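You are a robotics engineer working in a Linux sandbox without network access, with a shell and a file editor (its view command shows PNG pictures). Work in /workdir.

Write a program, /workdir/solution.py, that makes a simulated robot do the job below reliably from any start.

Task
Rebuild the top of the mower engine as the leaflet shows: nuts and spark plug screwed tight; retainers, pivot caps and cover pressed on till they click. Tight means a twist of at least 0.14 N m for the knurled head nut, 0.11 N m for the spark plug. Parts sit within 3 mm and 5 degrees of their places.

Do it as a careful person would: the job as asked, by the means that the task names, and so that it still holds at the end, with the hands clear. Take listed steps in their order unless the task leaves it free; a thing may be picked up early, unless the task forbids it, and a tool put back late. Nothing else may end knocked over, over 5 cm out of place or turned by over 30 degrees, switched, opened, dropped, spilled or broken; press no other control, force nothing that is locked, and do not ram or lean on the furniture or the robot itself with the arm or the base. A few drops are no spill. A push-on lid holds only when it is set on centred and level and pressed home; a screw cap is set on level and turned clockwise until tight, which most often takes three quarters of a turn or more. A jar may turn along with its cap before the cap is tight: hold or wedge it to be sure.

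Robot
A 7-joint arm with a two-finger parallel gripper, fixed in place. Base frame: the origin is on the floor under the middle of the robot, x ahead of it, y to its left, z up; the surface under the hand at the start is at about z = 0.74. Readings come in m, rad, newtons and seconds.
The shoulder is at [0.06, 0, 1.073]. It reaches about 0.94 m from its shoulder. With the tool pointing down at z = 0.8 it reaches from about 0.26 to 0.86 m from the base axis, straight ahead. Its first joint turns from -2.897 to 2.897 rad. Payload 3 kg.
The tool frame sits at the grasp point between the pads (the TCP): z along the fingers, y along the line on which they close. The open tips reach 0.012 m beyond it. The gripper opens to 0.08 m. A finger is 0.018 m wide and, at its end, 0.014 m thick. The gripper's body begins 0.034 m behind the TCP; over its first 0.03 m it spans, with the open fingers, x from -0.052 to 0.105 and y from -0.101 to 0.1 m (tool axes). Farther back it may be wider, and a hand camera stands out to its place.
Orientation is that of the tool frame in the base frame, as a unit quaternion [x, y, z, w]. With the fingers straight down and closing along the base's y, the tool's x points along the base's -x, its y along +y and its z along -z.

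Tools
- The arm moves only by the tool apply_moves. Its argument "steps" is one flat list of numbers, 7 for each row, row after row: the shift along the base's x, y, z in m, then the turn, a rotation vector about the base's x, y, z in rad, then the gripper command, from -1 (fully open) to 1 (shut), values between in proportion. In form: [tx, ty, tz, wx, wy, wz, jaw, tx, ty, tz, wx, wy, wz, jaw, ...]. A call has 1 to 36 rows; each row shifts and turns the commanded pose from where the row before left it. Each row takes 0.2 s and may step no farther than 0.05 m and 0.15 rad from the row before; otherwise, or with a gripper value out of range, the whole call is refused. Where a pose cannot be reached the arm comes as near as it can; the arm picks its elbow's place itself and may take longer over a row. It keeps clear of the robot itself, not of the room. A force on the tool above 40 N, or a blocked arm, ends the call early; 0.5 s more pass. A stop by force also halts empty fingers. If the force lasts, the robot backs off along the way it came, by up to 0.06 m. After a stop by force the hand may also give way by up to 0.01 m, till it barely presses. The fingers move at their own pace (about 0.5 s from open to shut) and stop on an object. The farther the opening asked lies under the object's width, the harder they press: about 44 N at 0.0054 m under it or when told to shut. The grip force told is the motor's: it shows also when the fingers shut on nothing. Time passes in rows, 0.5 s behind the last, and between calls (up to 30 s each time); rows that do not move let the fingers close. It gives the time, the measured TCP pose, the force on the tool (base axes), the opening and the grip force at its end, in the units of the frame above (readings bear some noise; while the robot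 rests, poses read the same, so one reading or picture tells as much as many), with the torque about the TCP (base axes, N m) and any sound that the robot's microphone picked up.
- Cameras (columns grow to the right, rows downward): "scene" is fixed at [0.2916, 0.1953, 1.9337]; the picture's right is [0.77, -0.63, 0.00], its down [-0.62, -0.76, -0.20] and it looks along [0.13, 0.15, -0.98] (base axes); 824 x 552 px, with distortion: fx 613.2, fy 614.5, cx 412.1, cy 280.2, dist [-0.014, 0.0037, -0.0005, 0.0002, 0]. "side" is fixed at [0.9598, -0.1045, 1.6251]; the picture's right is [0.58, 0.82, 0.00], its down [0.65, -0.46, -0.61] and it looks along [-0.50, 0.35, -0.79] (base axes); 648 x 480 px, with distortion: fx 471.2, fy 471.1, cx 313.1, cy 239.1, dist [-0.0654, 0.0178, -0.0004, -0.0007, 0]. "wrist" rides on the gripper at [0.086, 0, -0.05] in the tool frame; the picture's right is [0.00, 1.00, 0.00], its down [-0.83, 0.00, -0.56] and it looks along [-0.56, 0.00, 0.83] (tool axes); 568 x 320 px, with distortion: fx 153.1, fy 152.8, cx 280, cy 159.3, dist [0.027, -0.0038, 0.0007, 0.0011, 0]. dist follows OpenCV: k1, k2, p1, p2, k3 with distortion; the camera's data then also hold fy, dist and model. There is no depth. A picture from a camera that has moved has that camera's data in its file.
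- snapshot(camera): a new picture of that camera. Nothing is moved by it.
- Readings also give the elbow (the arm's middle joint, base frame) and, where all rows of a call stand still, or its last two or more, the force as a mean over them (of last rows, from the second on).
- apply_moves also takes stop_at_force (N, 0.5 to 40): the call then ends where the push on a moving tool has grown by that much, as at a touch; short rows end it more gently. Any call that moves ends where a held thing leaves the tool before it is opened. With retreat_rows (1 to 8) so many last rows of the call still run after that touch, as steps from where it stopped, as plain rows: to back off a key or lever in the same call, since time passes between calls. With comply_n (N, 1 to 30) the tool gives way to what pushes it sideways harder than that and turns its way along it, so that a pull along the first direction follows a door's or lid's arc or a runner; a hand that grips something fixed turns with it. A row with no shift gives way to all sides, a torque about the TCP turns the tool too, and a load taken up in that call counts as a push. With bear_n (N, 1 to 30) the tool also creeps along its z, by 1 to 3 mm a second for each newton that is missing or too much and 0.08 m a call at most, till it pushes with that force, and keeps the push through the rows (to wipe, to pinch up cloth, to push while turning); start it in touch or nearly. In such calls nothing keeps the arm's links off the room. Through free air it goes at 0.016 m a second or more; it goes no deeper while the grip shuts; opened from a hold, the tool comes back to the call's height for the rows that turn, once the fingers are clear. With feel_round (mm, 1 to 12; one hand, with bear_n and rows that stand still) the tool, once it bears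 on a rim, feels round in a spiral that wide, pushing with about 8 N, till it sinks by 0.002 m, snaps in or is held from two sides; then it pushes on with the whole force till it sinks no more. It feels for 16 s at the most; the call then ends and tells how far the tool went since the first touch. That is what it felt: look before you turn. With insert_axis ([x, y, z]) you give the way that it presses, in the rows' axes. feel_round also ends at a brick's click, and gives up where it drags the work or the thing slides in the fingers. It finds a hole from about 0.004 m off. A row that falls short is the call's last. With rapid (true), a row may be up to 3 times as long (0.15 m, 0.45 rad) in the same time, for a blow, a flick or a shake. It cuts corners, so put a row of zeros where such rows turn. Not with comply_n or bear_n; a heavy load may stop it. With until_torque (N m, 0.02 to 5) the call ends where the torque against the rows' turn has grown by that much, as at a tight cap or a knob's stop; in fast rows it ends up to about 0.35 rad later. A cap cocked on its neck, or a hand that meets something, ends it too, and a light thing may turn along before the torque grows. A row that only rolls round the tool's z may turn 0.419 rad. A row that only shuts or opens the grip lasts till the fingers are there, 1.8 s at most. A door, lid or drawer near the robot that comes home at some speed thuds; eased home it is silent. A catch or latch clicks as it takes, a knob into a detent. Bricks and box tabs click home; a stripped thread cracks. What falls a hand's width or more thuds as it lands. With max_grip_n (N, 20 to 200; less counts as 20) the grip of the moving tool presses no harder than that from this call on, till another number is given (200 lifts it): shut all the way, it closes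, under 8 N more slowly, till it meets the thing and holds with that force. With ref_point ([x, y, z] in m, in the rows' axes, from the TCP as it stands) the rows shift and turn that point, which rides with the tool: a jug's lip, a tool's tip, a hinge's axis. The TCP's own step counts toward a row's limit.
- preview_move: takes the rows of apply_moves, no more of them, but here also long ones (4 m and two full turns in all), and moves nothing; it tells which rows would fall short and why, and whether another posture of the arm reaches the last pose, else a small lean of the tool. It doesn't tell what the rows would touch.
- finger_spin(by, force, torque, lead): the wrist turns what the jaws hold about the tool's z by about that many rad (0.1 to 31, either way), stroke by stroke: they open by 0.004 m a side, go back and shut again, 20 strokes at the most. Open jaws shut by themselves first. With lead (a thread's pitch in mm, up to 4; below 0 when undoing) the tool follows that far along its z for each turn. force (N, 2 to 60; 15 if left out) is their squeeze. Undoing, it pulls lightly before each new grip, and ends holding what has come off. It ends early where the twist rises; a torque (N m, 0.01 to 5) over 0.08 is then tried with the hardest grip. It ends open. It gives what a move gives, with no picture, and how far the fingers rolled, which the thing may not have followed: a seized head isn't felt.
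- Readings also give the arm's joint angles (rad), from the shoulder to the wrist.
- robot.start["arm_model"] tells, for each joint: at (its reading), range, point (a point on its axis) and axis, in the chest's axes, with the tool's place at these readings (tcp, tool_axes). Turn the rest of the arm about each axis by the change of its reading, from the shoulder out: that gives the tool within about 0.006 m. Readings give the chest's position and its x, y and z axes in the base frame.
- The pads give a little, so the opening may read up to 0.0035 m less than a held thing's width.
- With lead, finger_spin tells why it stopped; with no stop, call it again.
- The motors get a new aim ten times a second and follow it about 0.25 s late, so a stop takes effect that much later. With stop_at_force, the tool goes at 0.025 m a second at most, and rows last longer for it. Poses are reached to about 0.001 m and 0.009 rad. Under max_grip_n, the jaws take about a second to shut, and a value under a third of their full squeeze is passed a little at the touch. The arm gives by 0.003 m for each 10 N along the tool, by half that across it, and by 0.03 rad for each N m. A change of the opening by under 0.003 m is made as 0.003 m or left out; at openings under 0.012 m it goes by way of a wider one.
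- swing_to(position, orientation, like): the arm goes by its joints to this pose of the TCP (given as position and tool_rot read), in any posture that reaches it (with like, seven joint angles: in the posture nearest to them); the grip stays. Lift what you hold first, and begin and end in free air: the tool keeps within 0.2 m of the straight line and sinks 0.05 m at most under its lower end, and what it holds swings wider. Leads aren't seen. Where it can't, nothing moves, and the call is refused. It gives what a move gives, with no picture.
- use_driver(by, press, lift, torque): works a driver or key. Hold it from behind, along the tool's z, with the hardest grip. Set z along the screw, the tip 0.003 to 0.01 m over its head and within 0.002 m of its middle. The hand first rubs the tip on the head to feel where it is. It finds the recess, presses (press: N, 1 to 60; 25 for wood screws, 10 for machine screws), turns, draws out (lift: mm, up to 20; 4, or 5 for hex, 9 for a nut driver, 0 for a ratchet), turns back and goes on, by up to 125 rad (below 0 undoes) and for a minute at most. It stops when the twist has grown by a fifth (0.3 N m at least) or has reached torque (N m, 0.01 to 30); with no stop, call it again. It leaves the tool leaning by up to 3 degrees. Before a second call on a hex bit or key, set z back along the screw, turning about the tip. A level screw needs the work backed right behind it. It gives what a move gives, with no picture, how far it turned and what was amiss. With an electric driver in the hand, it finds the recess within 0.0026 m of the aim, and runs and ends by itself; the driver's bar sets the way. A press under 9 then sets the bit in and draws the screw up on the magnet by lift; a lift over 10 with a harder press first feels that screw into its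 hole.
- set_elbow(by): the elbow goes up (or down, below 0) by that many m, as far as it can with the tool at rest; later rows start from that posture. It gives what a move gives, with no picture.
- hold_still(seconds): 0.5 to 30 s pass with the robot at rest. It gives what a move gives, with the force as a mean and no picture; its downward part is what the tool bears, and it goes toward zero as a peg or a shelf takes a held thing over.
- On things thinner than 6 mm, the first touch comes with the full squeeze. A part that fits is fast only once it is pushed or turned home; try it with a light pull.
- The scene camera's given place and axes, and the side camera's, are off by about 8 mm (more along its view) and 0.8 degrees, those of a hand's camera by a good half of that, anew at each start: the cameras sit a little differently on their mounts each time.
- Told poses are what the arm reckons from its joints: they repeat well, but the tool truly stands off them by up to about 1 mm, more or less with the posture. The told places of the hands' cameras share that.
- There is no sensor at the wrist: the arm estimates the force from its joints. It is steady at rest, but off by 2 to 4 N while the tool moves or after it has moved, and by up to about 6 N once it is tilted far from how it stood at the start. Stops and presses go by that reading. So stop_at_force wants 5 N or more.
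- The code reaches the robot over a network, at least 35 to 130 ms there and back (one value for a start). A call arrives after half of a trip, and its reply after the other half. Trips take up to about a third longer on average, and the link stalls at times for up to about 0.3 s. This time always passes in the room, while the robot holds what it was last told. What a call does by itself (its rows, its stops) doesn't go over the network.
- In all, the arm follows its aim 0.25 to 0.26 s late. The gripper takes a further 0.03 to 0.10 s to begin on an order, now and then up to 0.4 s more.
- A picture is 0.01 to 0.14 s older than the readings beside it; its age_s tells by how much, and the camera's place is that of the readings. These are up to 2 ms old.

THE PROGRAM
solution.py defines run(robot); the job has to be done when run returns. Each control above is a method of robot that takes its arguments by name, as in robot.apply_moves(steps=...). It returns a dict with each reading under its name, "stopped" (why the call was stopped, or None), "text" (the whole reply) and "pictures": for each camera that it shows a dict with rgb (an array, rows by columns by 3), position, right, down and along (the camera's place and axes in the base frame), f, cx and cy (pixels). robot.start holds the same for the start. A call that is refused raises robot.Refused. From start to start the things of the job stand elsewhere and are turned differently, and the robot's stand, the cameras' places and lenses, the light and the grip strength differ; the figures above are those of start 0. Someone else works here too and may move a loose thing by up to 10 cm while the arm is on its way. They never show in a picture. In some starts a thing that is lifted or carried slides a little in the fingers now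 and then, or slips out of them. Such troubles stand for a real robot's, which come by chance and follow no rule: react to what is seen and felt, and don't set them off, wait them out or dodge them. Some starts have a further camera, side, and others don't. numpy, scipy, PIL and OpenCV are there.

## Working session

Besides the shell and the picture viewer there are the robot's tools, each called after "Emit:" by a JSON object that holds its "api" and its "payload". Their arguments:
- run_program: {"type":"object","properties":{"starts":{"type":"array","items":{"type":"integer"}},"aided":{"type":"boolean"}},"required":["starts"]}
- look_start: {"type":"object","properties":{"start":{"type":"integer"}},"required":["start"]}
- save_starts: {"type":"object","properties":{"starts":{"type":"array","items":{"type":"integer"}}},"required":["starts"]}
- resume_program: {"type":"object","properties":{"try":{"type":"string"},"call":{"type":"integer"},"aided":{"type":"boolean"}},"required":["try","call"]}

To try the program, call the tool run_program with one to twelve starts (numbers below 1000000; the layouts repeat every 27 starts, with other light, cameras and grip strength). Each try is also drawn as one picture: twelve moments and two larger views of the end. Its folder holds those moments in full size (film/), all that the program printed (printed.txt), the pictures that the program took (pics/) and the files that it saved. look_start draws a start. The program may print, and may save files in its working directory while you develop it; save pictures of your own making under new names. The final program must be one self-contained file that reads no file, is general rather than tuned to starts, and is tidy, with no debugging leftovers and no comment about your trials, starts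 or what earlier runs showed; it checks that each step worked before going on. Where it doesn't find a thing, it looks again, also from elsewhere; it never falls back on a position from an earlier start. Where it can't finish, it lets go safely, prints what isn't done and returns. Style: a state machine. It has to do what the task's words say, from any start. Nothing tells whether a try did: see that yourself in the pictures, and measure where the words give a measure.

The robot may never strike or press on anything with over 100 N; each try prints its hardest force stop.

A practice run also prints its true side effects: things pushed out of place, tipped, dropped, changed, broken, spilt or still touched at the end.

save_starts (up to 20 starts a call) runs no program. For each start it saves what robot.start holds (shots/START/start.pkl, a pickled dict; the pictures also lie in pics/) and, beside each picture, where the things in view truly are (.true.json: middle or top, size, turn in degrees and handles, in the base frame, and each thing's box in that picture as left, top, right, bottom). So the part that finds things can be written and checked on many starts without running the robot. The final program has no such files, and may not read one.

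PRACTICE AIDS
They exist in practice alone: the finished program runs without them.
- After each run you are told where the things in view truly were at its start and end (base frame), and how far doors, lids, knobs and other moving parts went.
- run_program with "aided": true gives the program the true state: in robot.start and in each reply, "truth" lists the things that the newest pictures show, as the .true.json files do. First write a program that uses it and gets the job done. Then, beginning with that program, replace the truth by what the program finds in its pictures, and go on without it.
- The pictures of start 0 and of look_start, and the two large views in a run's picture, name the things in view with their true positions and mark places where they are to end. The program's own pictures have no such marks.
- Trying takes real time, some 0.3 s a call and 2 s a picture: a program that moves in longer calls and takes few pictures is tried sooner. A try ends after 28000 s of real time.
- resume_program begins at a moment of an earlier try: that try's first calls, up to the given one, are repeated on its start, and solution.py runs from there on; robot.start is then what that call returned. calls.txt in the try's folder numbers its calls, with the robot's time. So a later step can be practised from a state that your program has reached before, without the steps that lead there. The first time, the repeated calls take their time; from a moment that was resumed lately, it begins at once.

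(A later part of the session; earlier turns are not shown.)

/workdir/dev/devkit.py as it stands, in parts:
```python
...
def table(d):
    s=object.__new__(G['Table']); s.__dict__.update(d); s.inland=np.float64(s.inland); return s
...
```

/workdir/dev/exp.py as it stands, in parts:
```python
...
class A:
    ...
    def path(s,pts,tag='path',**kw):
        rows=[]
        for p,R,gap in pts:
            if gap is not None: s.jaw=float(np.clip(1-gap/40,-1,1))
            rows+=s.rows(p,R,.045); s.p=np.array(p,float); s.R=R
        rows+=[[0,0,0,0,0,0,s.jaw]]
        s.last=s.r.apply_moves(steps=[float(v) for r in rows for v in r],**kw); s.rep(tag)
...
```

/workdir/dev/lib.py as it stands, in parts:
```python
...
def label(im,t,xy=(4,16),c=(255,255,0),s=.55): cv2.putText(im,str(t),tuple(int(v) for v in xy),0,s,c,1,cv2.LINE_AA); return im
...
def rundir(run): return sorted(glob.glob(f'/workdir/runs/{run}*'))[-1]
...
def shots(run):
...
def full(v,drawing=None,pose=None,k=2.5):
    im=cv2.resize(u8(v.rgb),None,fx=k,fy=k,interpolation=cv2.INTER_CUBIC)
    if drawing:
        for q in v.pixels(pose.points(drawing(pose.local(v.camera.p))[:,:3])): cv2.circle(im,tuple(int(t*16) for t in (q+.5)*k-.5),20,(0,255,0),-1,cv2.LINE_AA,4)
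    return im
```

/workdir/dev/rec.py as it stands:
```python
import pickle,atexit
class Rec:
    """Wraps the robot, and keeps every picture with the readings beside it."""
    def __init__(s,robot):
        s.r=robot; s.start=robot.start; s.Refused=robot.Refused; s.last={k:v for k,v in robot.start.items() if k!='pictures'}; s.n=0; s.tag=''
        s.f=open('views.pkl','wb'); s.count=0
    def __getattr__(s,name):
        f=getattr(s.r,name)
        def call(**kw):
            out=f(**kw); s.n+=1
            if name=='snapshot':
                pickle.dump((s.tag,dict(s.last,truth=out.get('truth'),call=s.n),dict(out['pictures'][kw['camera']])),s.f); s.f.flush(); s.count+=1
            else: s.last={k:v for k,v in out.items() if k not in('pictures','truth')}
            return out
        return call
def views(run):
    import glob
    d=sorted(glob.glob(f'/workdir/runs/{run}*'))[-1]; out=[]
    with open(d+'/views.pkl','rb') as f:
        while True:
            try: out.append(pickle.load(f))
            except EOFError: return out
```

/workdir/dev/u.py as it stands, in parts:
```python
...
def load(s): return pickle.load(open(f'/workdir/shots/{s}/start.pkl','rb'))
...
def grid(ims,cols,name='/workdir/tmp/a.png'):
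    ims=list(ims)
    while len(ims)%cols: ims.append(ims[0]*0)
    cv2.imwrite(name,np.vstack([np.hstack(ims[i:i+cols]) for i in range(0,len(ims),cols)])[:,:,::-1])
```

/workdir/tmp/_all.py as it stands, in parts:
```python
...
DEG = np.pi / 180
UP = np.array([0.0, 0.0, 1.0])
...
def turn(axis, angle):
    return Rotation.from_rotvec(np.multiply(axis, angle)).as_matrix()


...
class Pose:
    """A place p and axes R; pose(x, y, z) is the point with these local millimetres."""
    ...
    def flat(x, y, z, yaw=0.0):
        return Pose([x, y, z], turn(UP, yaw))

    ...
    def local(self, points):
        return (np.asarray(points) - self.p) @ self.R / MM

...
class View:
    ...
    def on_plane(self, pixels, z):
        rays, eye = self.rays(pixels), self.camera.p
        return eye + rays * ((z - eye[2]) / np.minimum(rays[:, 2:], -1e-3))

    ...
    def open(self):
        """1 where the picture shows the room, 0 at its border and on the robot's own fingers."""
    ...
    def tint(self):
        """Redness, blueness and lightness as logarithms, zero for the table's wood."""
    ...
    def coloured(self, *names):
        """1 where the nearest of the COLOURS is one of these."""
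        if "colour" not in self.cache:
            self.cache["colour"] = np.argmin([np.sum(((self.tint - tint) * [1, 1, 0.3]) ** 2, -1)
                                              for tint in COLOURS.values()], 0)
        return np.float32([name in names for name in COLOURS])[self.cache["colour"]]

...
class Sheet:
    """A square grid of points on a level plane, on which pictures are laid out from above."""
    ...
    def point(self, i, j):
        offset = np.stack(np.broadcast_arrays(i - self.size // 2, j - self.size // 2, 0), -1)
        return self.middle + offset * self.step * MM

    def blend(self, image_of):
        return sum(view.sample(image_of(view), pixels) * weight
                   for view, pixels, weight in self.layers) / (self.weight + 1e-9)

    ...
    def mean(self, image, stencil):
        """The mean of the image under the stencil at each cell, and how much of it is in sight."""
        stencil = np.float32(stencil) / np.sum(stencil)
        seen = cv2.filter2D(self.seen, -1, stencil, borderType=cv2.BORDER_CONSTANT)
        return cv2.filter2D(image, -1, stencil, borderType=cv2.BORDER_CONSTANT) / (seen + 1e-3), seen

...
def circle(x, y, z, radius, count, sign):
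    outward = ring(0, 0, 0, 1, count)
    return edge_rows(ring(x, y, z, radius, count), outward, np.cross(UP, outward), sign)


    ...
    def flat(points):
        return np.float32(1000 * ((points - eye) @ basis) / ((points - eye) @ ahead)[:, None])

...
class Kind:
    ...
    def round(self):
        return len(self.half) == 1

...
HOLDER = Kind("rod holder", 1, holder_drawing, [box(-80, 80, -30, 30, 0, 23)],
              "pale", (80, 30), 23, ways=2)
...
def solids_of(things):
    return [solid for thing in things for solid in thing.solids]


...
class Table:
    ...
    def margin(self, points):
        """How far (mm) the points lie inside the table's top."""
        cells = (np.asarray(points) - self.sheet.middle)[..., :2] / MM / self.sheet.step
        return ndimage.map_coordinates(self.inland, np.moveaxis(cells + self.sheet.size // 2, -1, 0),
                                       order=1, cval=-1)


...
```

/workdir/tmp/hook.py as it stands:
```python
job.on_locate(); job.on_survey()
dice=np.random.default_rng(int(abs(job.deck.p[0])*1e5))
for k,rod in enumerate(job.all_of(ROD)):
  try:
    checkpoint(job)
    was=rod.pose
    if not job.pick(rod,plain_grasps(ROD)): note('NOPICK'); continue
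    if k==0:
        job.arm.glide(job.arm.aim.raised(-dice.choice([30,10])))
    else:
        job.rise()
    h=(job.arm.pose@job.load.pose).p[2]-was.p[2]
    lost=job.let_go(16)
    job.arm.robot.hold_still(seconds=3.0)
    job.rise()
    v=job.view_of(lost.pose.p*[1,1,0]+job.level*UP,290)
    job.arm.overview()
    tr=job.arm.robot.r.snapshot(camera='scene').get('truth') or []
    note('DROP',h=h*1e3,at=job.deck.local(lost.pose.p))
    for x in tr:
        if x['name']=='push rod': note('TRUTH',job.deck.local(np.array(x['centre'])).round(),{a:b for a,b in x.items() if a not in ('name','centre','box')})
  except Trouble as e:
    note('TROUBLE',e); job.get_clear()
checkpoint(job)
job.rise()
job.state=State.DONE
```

Emit:
{"api": "run_program", "payload": {"starts": [0,3,9,10,14,19], "aided": true}}

```text
start 0: the program ran to its end; ended at 183 s after 101 calls; force stops 0; side effects: none; picture: runs/057_start0/film.png
truly, at the start (base frame, m): copper head gasket middle [0.352, 0.639, 0.755], turned -45.0 degrees; cylinder head middle [0.282, 0.479, 0.78], turned 61.0 degrees; push rod middle [0.792, 0.309, 0.808], turned -55.0 degrees; valve spring middle [0.792, 0.112, 0.75], turned -63.0 degrees; rocker arm middle [0.493, 0.662, 0.745], turned -95.0 degrees; push rod middle [0.821, 0.265, 0.808], turned -55.0 degrees; valve spring middle [0.622, 0.263, 0.75], turned -72.0 degrees; rocker arm middle [0.112, 0.561, 0.745], turned -97.0 degrees; knurled head nut middle [0.645, 0.06, 0.749], turned 83.0 degrees; knurled head nut middle [0.571, 0.204, 0.749], turned 74.0 degrees; knurled head nut middle [0.703, 0.12, 0.749], turned -41.0 degrees; knurled head nut middle [0.389, 0.279, 0.749], turned 146.0 degrees; spark plug middle [0.472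, 0.281, 0.75], turned -160.0 degrees; spring retainer middle [0.594, 0.497, 0.744], turned -80.0 degrees; spring retainer middle [0.773, 0.195, 0.744], turned 91.0 degrees; red pivot cap middle [0.69, 0.368, 0.748], turned 101.0 degrees
truly, at the end (base frame, m): copper head gasket middle [0.352, 0.639, 0.755], turned -45.0 degrees; cylinder head middle [0.282, 0.479, 0.78], turned 61.0 degrees; push rod middle [0.791, 0.308, 0.808], turned -86.0 degrees; valve spring middle [0.792, 0.112, 0.75], turned -63.0 degrees; rocker arm middle [0.493, 0.662, 0.745], turned -95.0 degrees; push rod middle [0.656, 0.2, 0.743], turned -64.0 degrees; valve spring middle [0.622, 0.263, 0.75], turned -72.0 degrees; rocker arm middle [0.112, 0.561, 0.745], turned -97.0 degrees; knurled head nut middle [0.645, 0.06, 0.749], turned 83.0 degrees; knurled head nut middle [0.571, 0.204, 0.749], turned 74.0 degrees; knurled head nut middle [0.703, 0.12, 0.749], turned -41.0 degrees; knurled head nut middle [0.389, 0.279, 0.749], turned 146.0 degrees; spark plug middle [0.472, 0.281, 0.75], turned -160.0 degrees; spring retainer middle [0.594, 0.497, 0.744], turned -80.0 degrees; spring retainer middle [0.773, 0.195, 0.744], turned 91.0 degrees; red pivot cap middle [0.69, 0.368, 0.748], turned 101.0 degrees

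start 3: the program ran to its end; ended at 189 s after 103 calls; force stops 0; side effects: none; picture: runs/057_start3/film.png
truly, at the start (base frame, m): copper head gasket middle [0.325, 0.631, 0.755], turned -38.0 degrees; cylinder head middle [0.169, 0.53, 0.78], turned 110.0 degrees; push rod middle [0.677, 0.316, 0.808], turned -46.0 degrees; valve spring middle [0.6, 0.103, 0.75], turned 57.0 degrees; rocker arm middle [0.244, 0.834, 0.745], turned 172.0 degrees; push rod middle [0.712, 0.277, 0.808], turned -46.0 degrees; valve spring middle [0.673, 0.481, 0.75], turned -108.0 degrees; rocker arm middle [0.407, 0.706, 0.745], turned 1.0 degrees; knurled head nut middle [0.539, 0.266, 0.749], turned -26.0 degrees; knurled head nut middle [0.514, 0.223, 0.749], turned 132.0 degrees; knurled head nut middle [0.703, -0.018, 0.749], turned 86.0 degrees; knurled head nut middle [0.553, 0.21, 0.749], turned 41.0 degrees; spark plug middle [0.45, 0.205, 0.75], turned -124.0 degrees; spring retainer middle [0.557, 0.576, 0.744], turned 118.0 degrees; spring retainer middle [0.755, 0.442, 0.744], turned 97.0 degrees; red pivot cap middle [0.589, 0.148, 0.748], turned 51.0 degrees
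truly, at the end (base frame, m): copper head gasket middle [0.325, 0.631, 0.755], turned -38.0 degrees; cylinder head middle [0.169, 0.53, 0.78], turned 110.0 degrees; push rod middle [0.671, 0.317, 0.808], turned -49.0 degrees; valve spring middle [0.6, 0.103, 0.75], turned 57.0 degrees; rocker arm middle [0.244, 0.834, 0.745], turned 172.0 degrees; push rod middle [0.628, 0.229, 0.743], turned -59.0 degrees; valve spring middle [0.673, 0.481, 0.75], turned -108.0 degrees; rocker arm middle [0.407, 0.706, 0.745], turned 1.0 degrees; knurled head nut middle [0.539, 0.266, 0.749], turned -26.0 degrees; knurled head nut middle [0.514, 0.223, 0.749], turned 132.0 degrees; knurled head nut middle [0.703, -0.018, 0.749], turned 86.0 degrees; knurled head nut middle [0.553, 0.21, 0.749], turned 41.0 degrees; spark plug middle [0.45, 0.205, 0.75], turned -124.0 degrees; spring retainer middle [0.557, 0.576, 0.744], turned 118.0 degrees; spring retainer middle [0.755, 0.442, 0.744], turned 97.0 degrees; red pivot cap middle [0.589, 0.148, 0.748], turned 51.0 degrees

start 9: the program ran to its end; ended at 184 s after 100 calls; force stops 0; side effects: none; picture: runs/057_start9/film.png
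truly, at the start (base frame, m): copper head gasket middle [0.533, 0.176, 0.755], turned -79.0 degrees; cylinder head middle [0.364, 0.159, 0.78], turned -87.0 degrees; push rod middle [0.546, -0.356, 0.808], turned -89.0 degrees; valve spring middle [0.485, -0.241, 0.75], turned -3.0 degrees; rocker arm middle [0.649, 0.096, 0.745], turned -96.0 degrees; push rod middle [0.546, -0.409, 0.808], turned -89.0 degrees; valve spring middle [0.389, -0.338, 0.75], turned 164.0 degrees; rocker arm middle [0.583, 0.465, 0.745], turned 134.0 degrees; knurled head nut middle [0.339, -0.302, 0.749], turned -1.0 degrees; knurled head nut middle [0.36, -0.153, 0.749], turned -87.0 degrees; knurled head nut middle [0.4, -0.421, 0.749], turned 173.0 degrees; knurled head nut middle [0.361, -0.473, 0.749], turned -94.0 degrees; spark plug middle [0.426, -0.294, 0.75], turned 140.0 degrees; spring retainer middle [0.645, -0.373, 0.744], turned 100.0 degrees; spring retainer middle [0.463, -0.428, 0.744], turned -1.0 degrees; red pivot cap middle [0.343, -0.072, 0.748], turned -42.0 degrees
truly, at the end (base frame, m): copper head gasket middle [0.533, 0.176, 0.755], turned -79.0 degrees; cylinder head middle [0.364, 0.159, 0.78], turned -87.0 degrees; push rod middle [0.486, -0.317, 0.743], turned -164.0 degrees; valve spring middle [0.485, -0.241, 0.75], turned -3.0 degrees; rocker arm middle [0.649, 0.096, 0.745], turned -96.0 degrees; push rod middle [0.481, -0.487, 0.743], turned -83.0 degrees; valve spring middle [0.389, -0.338, 0.75], turned 164.0 degrees; rocker arm middle [0.583, 0.465, 0.745], turned 134.0 degrees; knurled head nut middle [0.339, -0.302, 0.749], turned -1.0 degrees; knurled head nut middle [0.36, -0.153, 0.749], turned -87.0 degrees; knurled head nut middle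 [0.4, -0.421, 0.749], turned 173.0 degrees; knurled head nut middle [0.361, -0.473, 0.749], turned -94.0 degrees; spark plug middle [0.426, -0.294, 0.75], turned 140.0 degrees; spring retainer middle [0.645, -0.373, 0.744], turned 100.0 degrees; spring retainer middle [0.463, -0.428, 0.744], turned -1.0 degrees; red pivot cap middle [0.343, -0.072, 0.748], turned -42.0 degrees

start 10: the program ran to its end; ended at 177 s after 100 calls; force stops 0; side effects: none; picture: runs/057_start10/film.png
truly, at the start (base frame, m): copper head gasket middle [0.556, -0.05, 0.755], turned -103.0 degrees; cylinder head middle [0.307, -0.076, 0.78], turned 99.0 degrees; push rod middle [0.5, -0.568, 0.808], turned -87.0 degrees; valve spring middle [0.314, -0.55, 0.75], turned 172.0 degrees; rocker arm middle [0.512, 0.128, 0.745], turned -49.0 degrees; push rod middle [0.502, -0.62, 0.808], turned -87.0 degrees; valve spring middle [0.436, -0.504, 0.75], turned 170.0 degrees; rocker arm middle [0.286, 0.123, 0.745], turned 109.0 degrees; knurled head nut middle [0.29, -0.431, 0.749], turned -64.0 degrees; knurled head nut middle [0.339, -0.607, 0.749], turned -117.0 degrees; knurled head nut middle [0.598, -0.304, 0.749], turned -92.0 degrees; knurled head nut middle [0.428, -0.649, 0.749], turned 131.0 degrees; spark plug middle [0.585, -0.248, 0.75], turned -81.0 degrees; spring retainer middle [0.337, -0.708, 0.744], turned 5.0 degrees; spring retainer middle [0.265, -0.639, 0.744], turned 127.0 degrees; red pivot cap middle [0.264, -0.278, 0.748], turned -62.0 degrees
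truly, at the end (base frame, m): copper head gasket middle [0.556, -0.05, 0.755], turned -103.0 degrees; cylinder head middle [0.307, -0.076, 0.78], turned 99.0 degrees; push rod middle [0.561, -0.532, 0.758], turned -69.0 degrees; valve spring middle [0.314, -0.55, 0.75], turned 172.0 degrees; rocker arm middle [0.512, 0.128, 0.745], turned -49.0 degrees; push rod middle [0.5, -0.622, 0.808], turned -87.0 degrees; valve spring middle [0.436, -0.504, 0.75], turned 170.0 degrees; rocker arm middle [0.286, 0.123, 0.745], turned 109.0 degrees; knurled head nut middle [0.29, -0.431, 0.749], turned -64.0 degrees; knurled head nut middle [0.339, -0.607, 0.749], turned -117.0 degrees; knurled head nut middle [0.598, -0.304, 0.749], turned -92.0 degrees; knurled head nut middle [0.428, -0.649, 0.749], turned 131.0 degrees; spark plug middle [0.585, -0.248, 0.75], turned -81.0 degrees; spring retainer middle [0.337, -0.708, 0.744], turned 5.0 degrees; spring retainer middle [0.265, -0.639, 0.744], turned 127.0 degrees; red pivot cap middle [0.264, -0.278, 0.748], turned -62.0 degrees

start 14: the program ran to its end; ended at 196 s after 108 calls; force stops 0; side effects: none; picture: runs/057_start14/film.png
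truly, at the start (base frame, m): copper head gasket middle [0.362, 0.642, 0.755], turned -51.0 degrees; cylinder head middle [0.196, 0.55, 0.78], turned -101.0 degrees; push rod middle [0.698, 0.239, 0.808], turned -52.0 degrees; valve spring middle [0.582, 0.303, 0.75], turned 174.0 degrees; rocker arm middle [0.147, 0.755, 0.745], turned -154.0 degrees; push rod middle [0.729, 0.197, 0.808], turned -52.0 degrees; valve spring middle [0.829, 0.155, 0.75], turned -177.0 degrees; rocker arm middle [0.237, 0.753, 0.745], turned -96.0 degrees; knurled head nut middle [0.547, 0.199, 0.749], turned 156.0 degrees; knurled head nut middle [0.586, 0.093, 0.749], turned 91.0 degrees; knurled head nut middle [0.577, 0.154, 0.749], turned -144.0 degrees; knurled head nut middle [0.591, 0.232, 0.749], turned -25.0 degrees; spark plug middle [0.511, 0.127, 0.75], turned -65.0 degrees; spring retainer middle [0.838, 0.257, 0.744], turned 70.0 degrees; spring retainer middle [0.829, 0.343, 0.744], turned 171.0 degrees; red pivot cap middle [0.361, 0.365, 0.748], turned -65.0 degrees
truly, at the end (base frame, m): copper head gasket middle [0.362, 0.642, 0.755], turned -51.0 degrees; cylinder head middle [0.196, 0.55, 0.78], turned -101.0 degrees; push rod middle [0.649, 0.275, 0.767], turned -126.0 degrees; valve spring middle [0.582, 0.303, 0.75], turned 174.0 degrees; rocker arm middle [0.147, 0.755, 0.745], turned -154.0 degrees; push rod middle [0.67, 0.117, 0.743], turned -30.0 degrees; valve spring middle [0.829, 0.155, 0.75], turned -177.0 degrees; rocker arm middle [0.237, 0.753, 0.745], turned -96.0 degrees; knurled head nut middle [0.547, 0.199, 0.749], turned 156.0 degrees; knurled head nut middle [0.586, 0.093, 0.749], turned 91.0 degrees; knurled head nut middle [0.577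, 0.154, 0.749], turned -144.0 degrees; knurled head nut middle [0.591, 0.232, 0.749], turned -25.0 degrees; spark plug middle [0.511, 0.127, 0.75], turned -65.0 degrees; spring retainer middle [0.838, 0.257, 0.744], turned 70.0 degrees; spring retainer middle [0.829, 0.343, 0.744], turned 171.0 degrees; red pivot cap middle [0.361, 0.365, 0.748], turned -65.0 degrees

start 19: the program ran to its end; ended at 188 s after 103 calls; force stops 0; side effects: none; picture: runs/057_start19/film.png
truly, at the start (base frame, m): copper head gasket middle [0.595, -0.213, 0.755], turned -147.0 degrees; cylinder head middle [0.474, -0.12, 0.78], turned -131.0 degrees; push rod middle [0.309, -0.704, 0.808], turned -136.0 degrees; valve spring middle [0.191, -0.418, 0.75], turned 165.0 degrees; rocker arm middle [0.537, -0.296, 0.745], turned -126.0 degrees; push rod middle [0.27, -0.74, 0.808], turned -136.0 degrees; valve spring middle [0.195, -0.344, 0.75], turned -168.0 degrees; rocker arm middle [0.492, -0.56, 0.745], turned -178.0 degrees; knurled head nut middle [0.276, -0.24, 0.749], turned -124.0 degrees; knurled head nut middle [0.524, -0.472, 0.749], turned -41.0 degrees; knurled head nut middle [0.119, -0.564, 0.749], turned 39.0 degrees; knurled head nut middle [0.137, -0.431, 0.749], turned 41.0 degrees; spark plug middle [0.1, -0.408, 0.75], turned 135.0 degrees; spring retainer middle [0.059, -0.481, 0.744], turned 36.0 degrees; spring retainer middle [0.031, -0.529, 0.744], turned -33.0 degrees; red pivot cap middle [0.156, -0.575, 0.748], turned 135.0 degrees
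truly, at the end (base frame, m): copper head gasket middle [0.595, -0.213, 0.755], turned -147.0 degrees; cylinder head middle [0.474, -0.12, 0.78], turned -131.0 degrees; push rod middle [0.307, -0.702, 0.808], turned -121.0 degrees; valve spring middle [0.191, -0.418, 0.75], turned 165.0 degrees; rocker arm middle [0.537, -0.296, 0.745], turned -126.0 degrees; push rod middle [0.242, -0.591, 0.743], turned -172.0 degrees; valve spring middle [0.195, -0.344, 0.75], turned -168.0 degrees; rocker arm middle [0.492, -0.56, 0.745], turned -178.0 degrees; knurled head nut middle [0.276, -0.24, 0.749], turned -124.0 degrees; knurled head nut middle [0.524, -0.472, 0.749], turned -41.0 degrees; knurled head nut middle [0.119, -0.564, 0.749], turned 39.0 degrees; knurled head nut middle [0.137, -0.431, 0.749], turned 41.0 degrees; spark plug middle [0.1, -0.408, 0.75], turned 135.0 degrees; spring retainer middle [0.059, -0.481, 0.744], turned 36.0 degrees; spring retainer middle [0.031, -0.529, 0.744], turned -33.0 degrees; red pivot cap middle [0.156, -0.575, 0.748], turned 135.0 degrees
```

```bash
cd /workdir; mv tmp/hook.py tmp/hook_roddrop.py; grep -h "DROP\|TRUTH" runs/057_*/notes.txt | cut -c1-170 | head -12; cat > tmp/x6.py <<'E'
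import sys; sys.path.insert(0,'/workdir/dev')
from lib import *
ims=[]
for s in (0,3,9,10,14,19):
    S=[v for v in shots(f'057_start{s}') if v.width==568]
    ims.append(label(full(S[-1],k=1.1),s))
grid(ims,3)
E
python tmp/x6.py
```

```text
[77 v17 t142] DROP h=50.0 at=(293.5,141.1,-105.0)
[77 v17 t142] TRUTH [294. 141. -92.] {'size': [0.006, 0.006, 0.126], 'yaw': -85.0, 'tilt': 4, 'foot_top_z': [0.745, 0.871]}
[77 v17 t142] TRUTH [342. 131. -92.] {'size': [0.006, 0.006, 0.126], 'yaw': -55.0, 'tilt': 3, 'foot_top_z': [0.745, 0.871]}
[98 v20 t180] DROP h=319.0 at=(296.7,36.6,164.0)
[98 v20 t180] TRUTH [290. 141. -92.] {'size': [0.006, 0.006, 0.126], 'yaw': -86.0, 'tilt': 4, 'foot_top_z': [0.745, 0.871]}
[98 v20 t180] TRUTH [ 272.  -31. -157.] {'size': [0.006, 0.006, 0.126], 'yaw': -64.0, 'tilt': 90, 'foot_top_z': [0.739, 0.747]}
[75 v17 t137] DROP h=49.7 at=(320.3,61.1,-105.3)
[75 v17 t137] TRUTH [267.  63. -92.] {'size': [0.006, 0.006, 0.126], 'yaw': -87.0, 'tilt': 2, 'foot_top_z': [0.745, 0.871]}
[75 v17 t137] TRUTH [320.  63. -92.] {'size': [0.006, 0.006, 0.126], 'yaw': -87.0, 'tilt': 3, 'foot_top_z': [0.745, 0.871]}
[97 v20 t175] DROP h=318.7 at=(255.3,48.1,163.7)
[97 v20 t175] TRUTH [ 231.  124. -142.] {'size': [0.006, 0.006, 0.126], 'yaw': -69.0, 'tilt': 105, 'foot_top_z': [0.739, 0.778]}
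[97 v20 t175] TRUTH [321.  62. -92.] {'size': [0.006, 0.006, 0.126], 'yaw': -87.0, 'tilt': 4, 'foot_top_z': [0.745, 0.871]}
```

View /workdir/tmp/a.png

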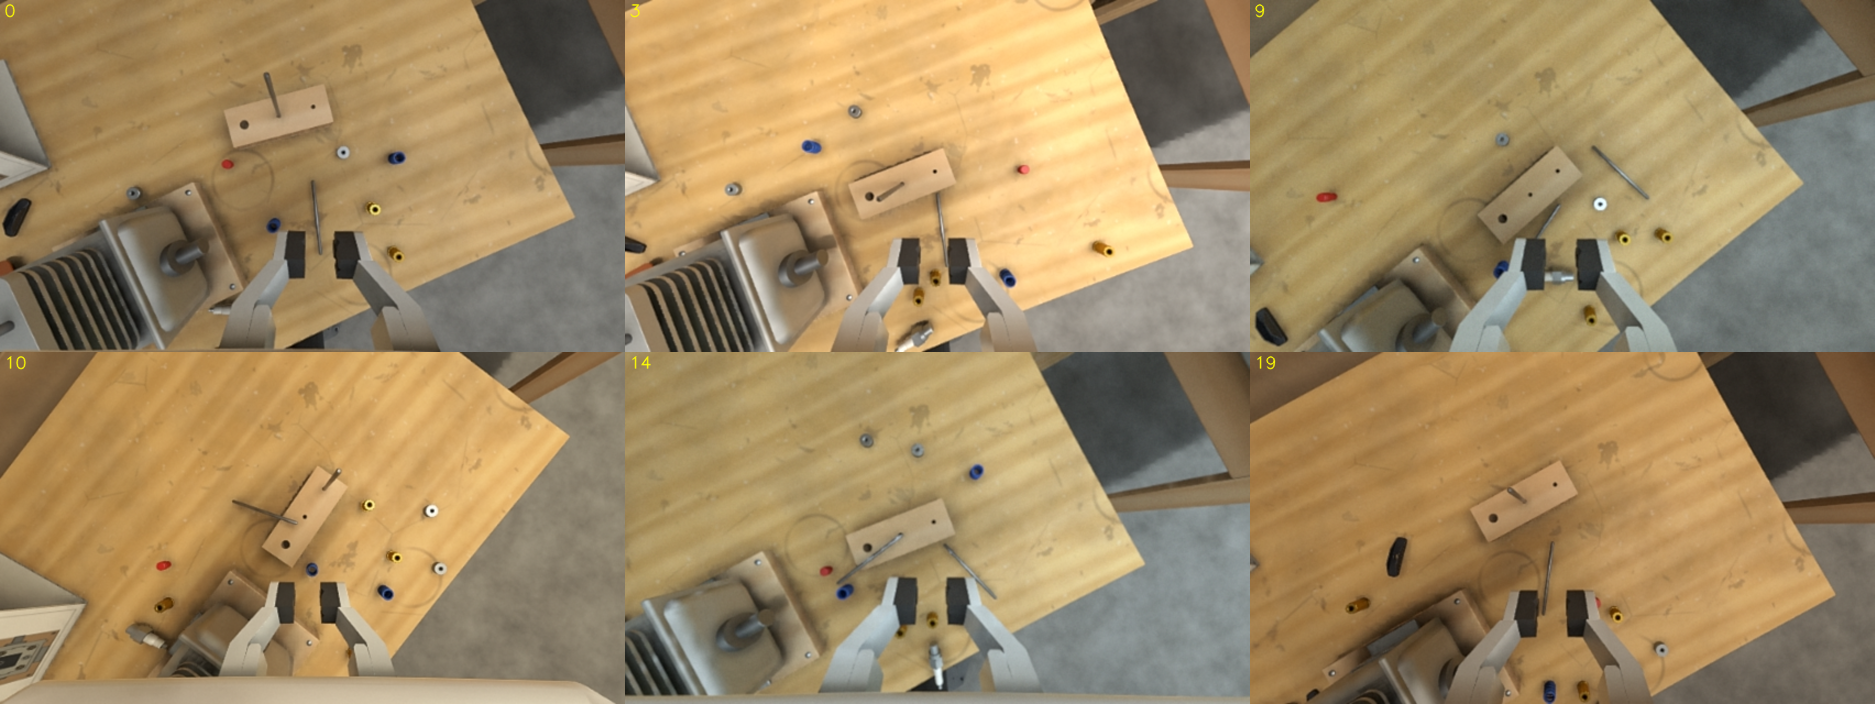

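```bash
cd /workdir; cat > tmp/x7.py <<'E'
import sys,time; sys.path.insert(0,'/workdir/dev')
from lib import *
np.set_printoptions(precision=2,suppress=True,linewidth=200)
def streaks(sheet, table, feat):
    steel = sheet.blend(feat)
    offsets = sheet.offsets(64)
    best, best_yaw = np.zeros_like(steel), np.zeros_like(steel)
    for yaw in np.arange(0, 180, 2.5) * DEG:
        x, y, _ = np.moveaxis(offsets @ turn(UP, yaw), -1, 0)
        (core, seen), (left, _), (right, _) = (sheet.mean(steel, (abs(x) < 62) & (abs(y - side) < 1.8)) for side in (0, 7, -7))
        score = (core - np.maximum(left, right)) * np.sqrt(np.maximum(seen, 0)) * (seen > 0.5) * (table.margin(sheet.points) > 8)
        best_yaw[score > best] = yaw
        best = np.maximum(best, score)
    for _ in range(3):
        cell = np.unravel_index(best.argmax(), best.shape)
        yield best[cell], Pose.flat(*sheet.point(*cell)[:2], table.top, best_yaw[cell])
        cv2.circle(best, (int(cell[1]), int(cell[0])), int(66 / sheet.step), 0, -1)
for s in (0,3,9,10,14,19):
    run=f'057_start{s}'
    job=pickle.load(open(sorted(glob.glob(rundir(run)+'/ck/*'))[-1],'rb'))
    S=[v for v in shots(run) if v.width==568]; v=S[-1]
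    tr=[l.split('TRUTH')[1][:70] for l in open(rundir(run)+'/notes.txt') if 'TRUTH' in l][-2:]
    print(s,[ (t[:20],t[-12:]) for t in tr])
    hiding=solids_of(t for t in job.things if t.kind not in (HOLDER,))
    mid=v.on_plane(np.array([[280,160]]),job.level)[0]
    for name,feat in (('b-l',lambda v: v.tint[...,1]-v.tint[...,2]),('b',lambda v: v.tint[...,1]),('gb',lambda v: v.coloured('grey','black'))):
        t0=time.time()
        sheet=Sheet([v],np.r_[mid[:2],job.level+.003],220,2.0,hiding)
        print('   ',name,[(round(float(sc),2),job.deck.local(p.p)[:2].round().tolist()) for sc,p in streaks(sheet,job.table,feat)],round(time.time()-t0,1))
E
python tmp/x7.py
```

```text
0 [(" [290. 141. -92.] {'", "86.0, 'tilt'"), (' [ 272.  -31. -157.]', ": -64.0, 'ti")]
    b-l [(0.45, [272.0, -28.0]), (0.33, [290.0, 163.0]), (0.25, [300.0, 229.0])] 1.1
    b [(0.22, [274.0, -29.0]), (0.12, [343.0, -178.0]), (0.11, [251.0, -92.0])] 1.0
    gb [(0.59, [269.0, -39.0]), (0.3, [341.0, -172.0]), (0.29, [292.0, 23.0])] 1.1
3 [(" [252.  61. -92.] {'", "49.0, 'tilt'"), (' [ 283.  -31. -157.]', ": -59.0, 'ti")]
    b-l [(0.44, [281.0, -32.0]), (0.29, [233.0, 101.0]), (0.25, [265.0, -99.0])] 1.1
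    b [(0.22, [282.0, -31.0]), (0.12, [265.0, -96.0]), (0.1, [297.0, 34.0])] 1.0
    gb [(0.67, [282.0, -31.0]), (0.32, [300.0, 34.0]), (0.31, [267.0, -97.0])] 1.1
9 [(' [ 266.   -3. -157.]', ": -164.0, 't"), (' [ 436.   -9. -157.]', ": -83.0, 'ti")]
    b-l [(0.46, [437.0, -12.0]), (0.29, [308.0, 93.0]), (0.25, [429.0, 56.0])] 1.1
    b [(0.21, [439.0, -16.0]), (0.16, [281.0, 1.0]), (0.1, [429.0, 50.0])] 1.1
    gb [(0.75, [439.0, -18.0]), (0.55, [281.0, 1.0]), (0.34, [431.0, 48.0])] 1.1
10 [(' [ 231.  124. -142.]', ": -69.0, 'ti"), (" [321.  62. -92.] {'", "87.0, 'tilt'")]
    b-l [(0.34, [232.0, 119.0]), (0.22, [296.0, 99.0]), (0.19, [376.0, 65.0])] 1.0
    b [(0.18, [179.0, -163.0]), (0.13, [198.0, -97.0]), (0.1, [236.0, 109.0])] 1.0
    gb [(0.56, [181.0, -157.0]), (0.26, [200.0, -93.0]), (0.22, [250.0, 69.0])] 1.1
14 [(' [ 264.   15. -133.]', ": -126.0, 't"), (' [ 391.  -82. -157.]', ": -30.0, 'ti")]
    b-l [(0.4, [648.0, 45.0]), (0.38, [391.0, -83.0]), (0.37, [246.0, 14.0])] 1.1
    b [(0.2, [185.0, -75.0]), (0.18, [391.0, -81.0]), (0.17, [259.0, 16.0])] 1.1
    gb [(0.87, [256.0, 16.0]), (0.68, [390.0, -76.0]), (0.56, [193.0, -72.0])] 1.1
19 [(" [279. 176. -92.] {'", "121.0, 'tilt"), (' [ 247.   52. -157.]', ": -172.0, 't")]
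    b-l [(0.49, [245.0, 52.0]), (0.24, [200.0, -2.0]), (0.24, [286.0, 104.0])] 1.0
    b [(0.21, [245.0, 49.0]), (0.13, [300.0, -102.0]), (0.11, [285.0, 103.0])] 1.0
    gb [(0.5, [244.0, 48.0]), (0.28, [297.0, -82.0]), (0.28, [307.0, -149.0])] 1.1
```

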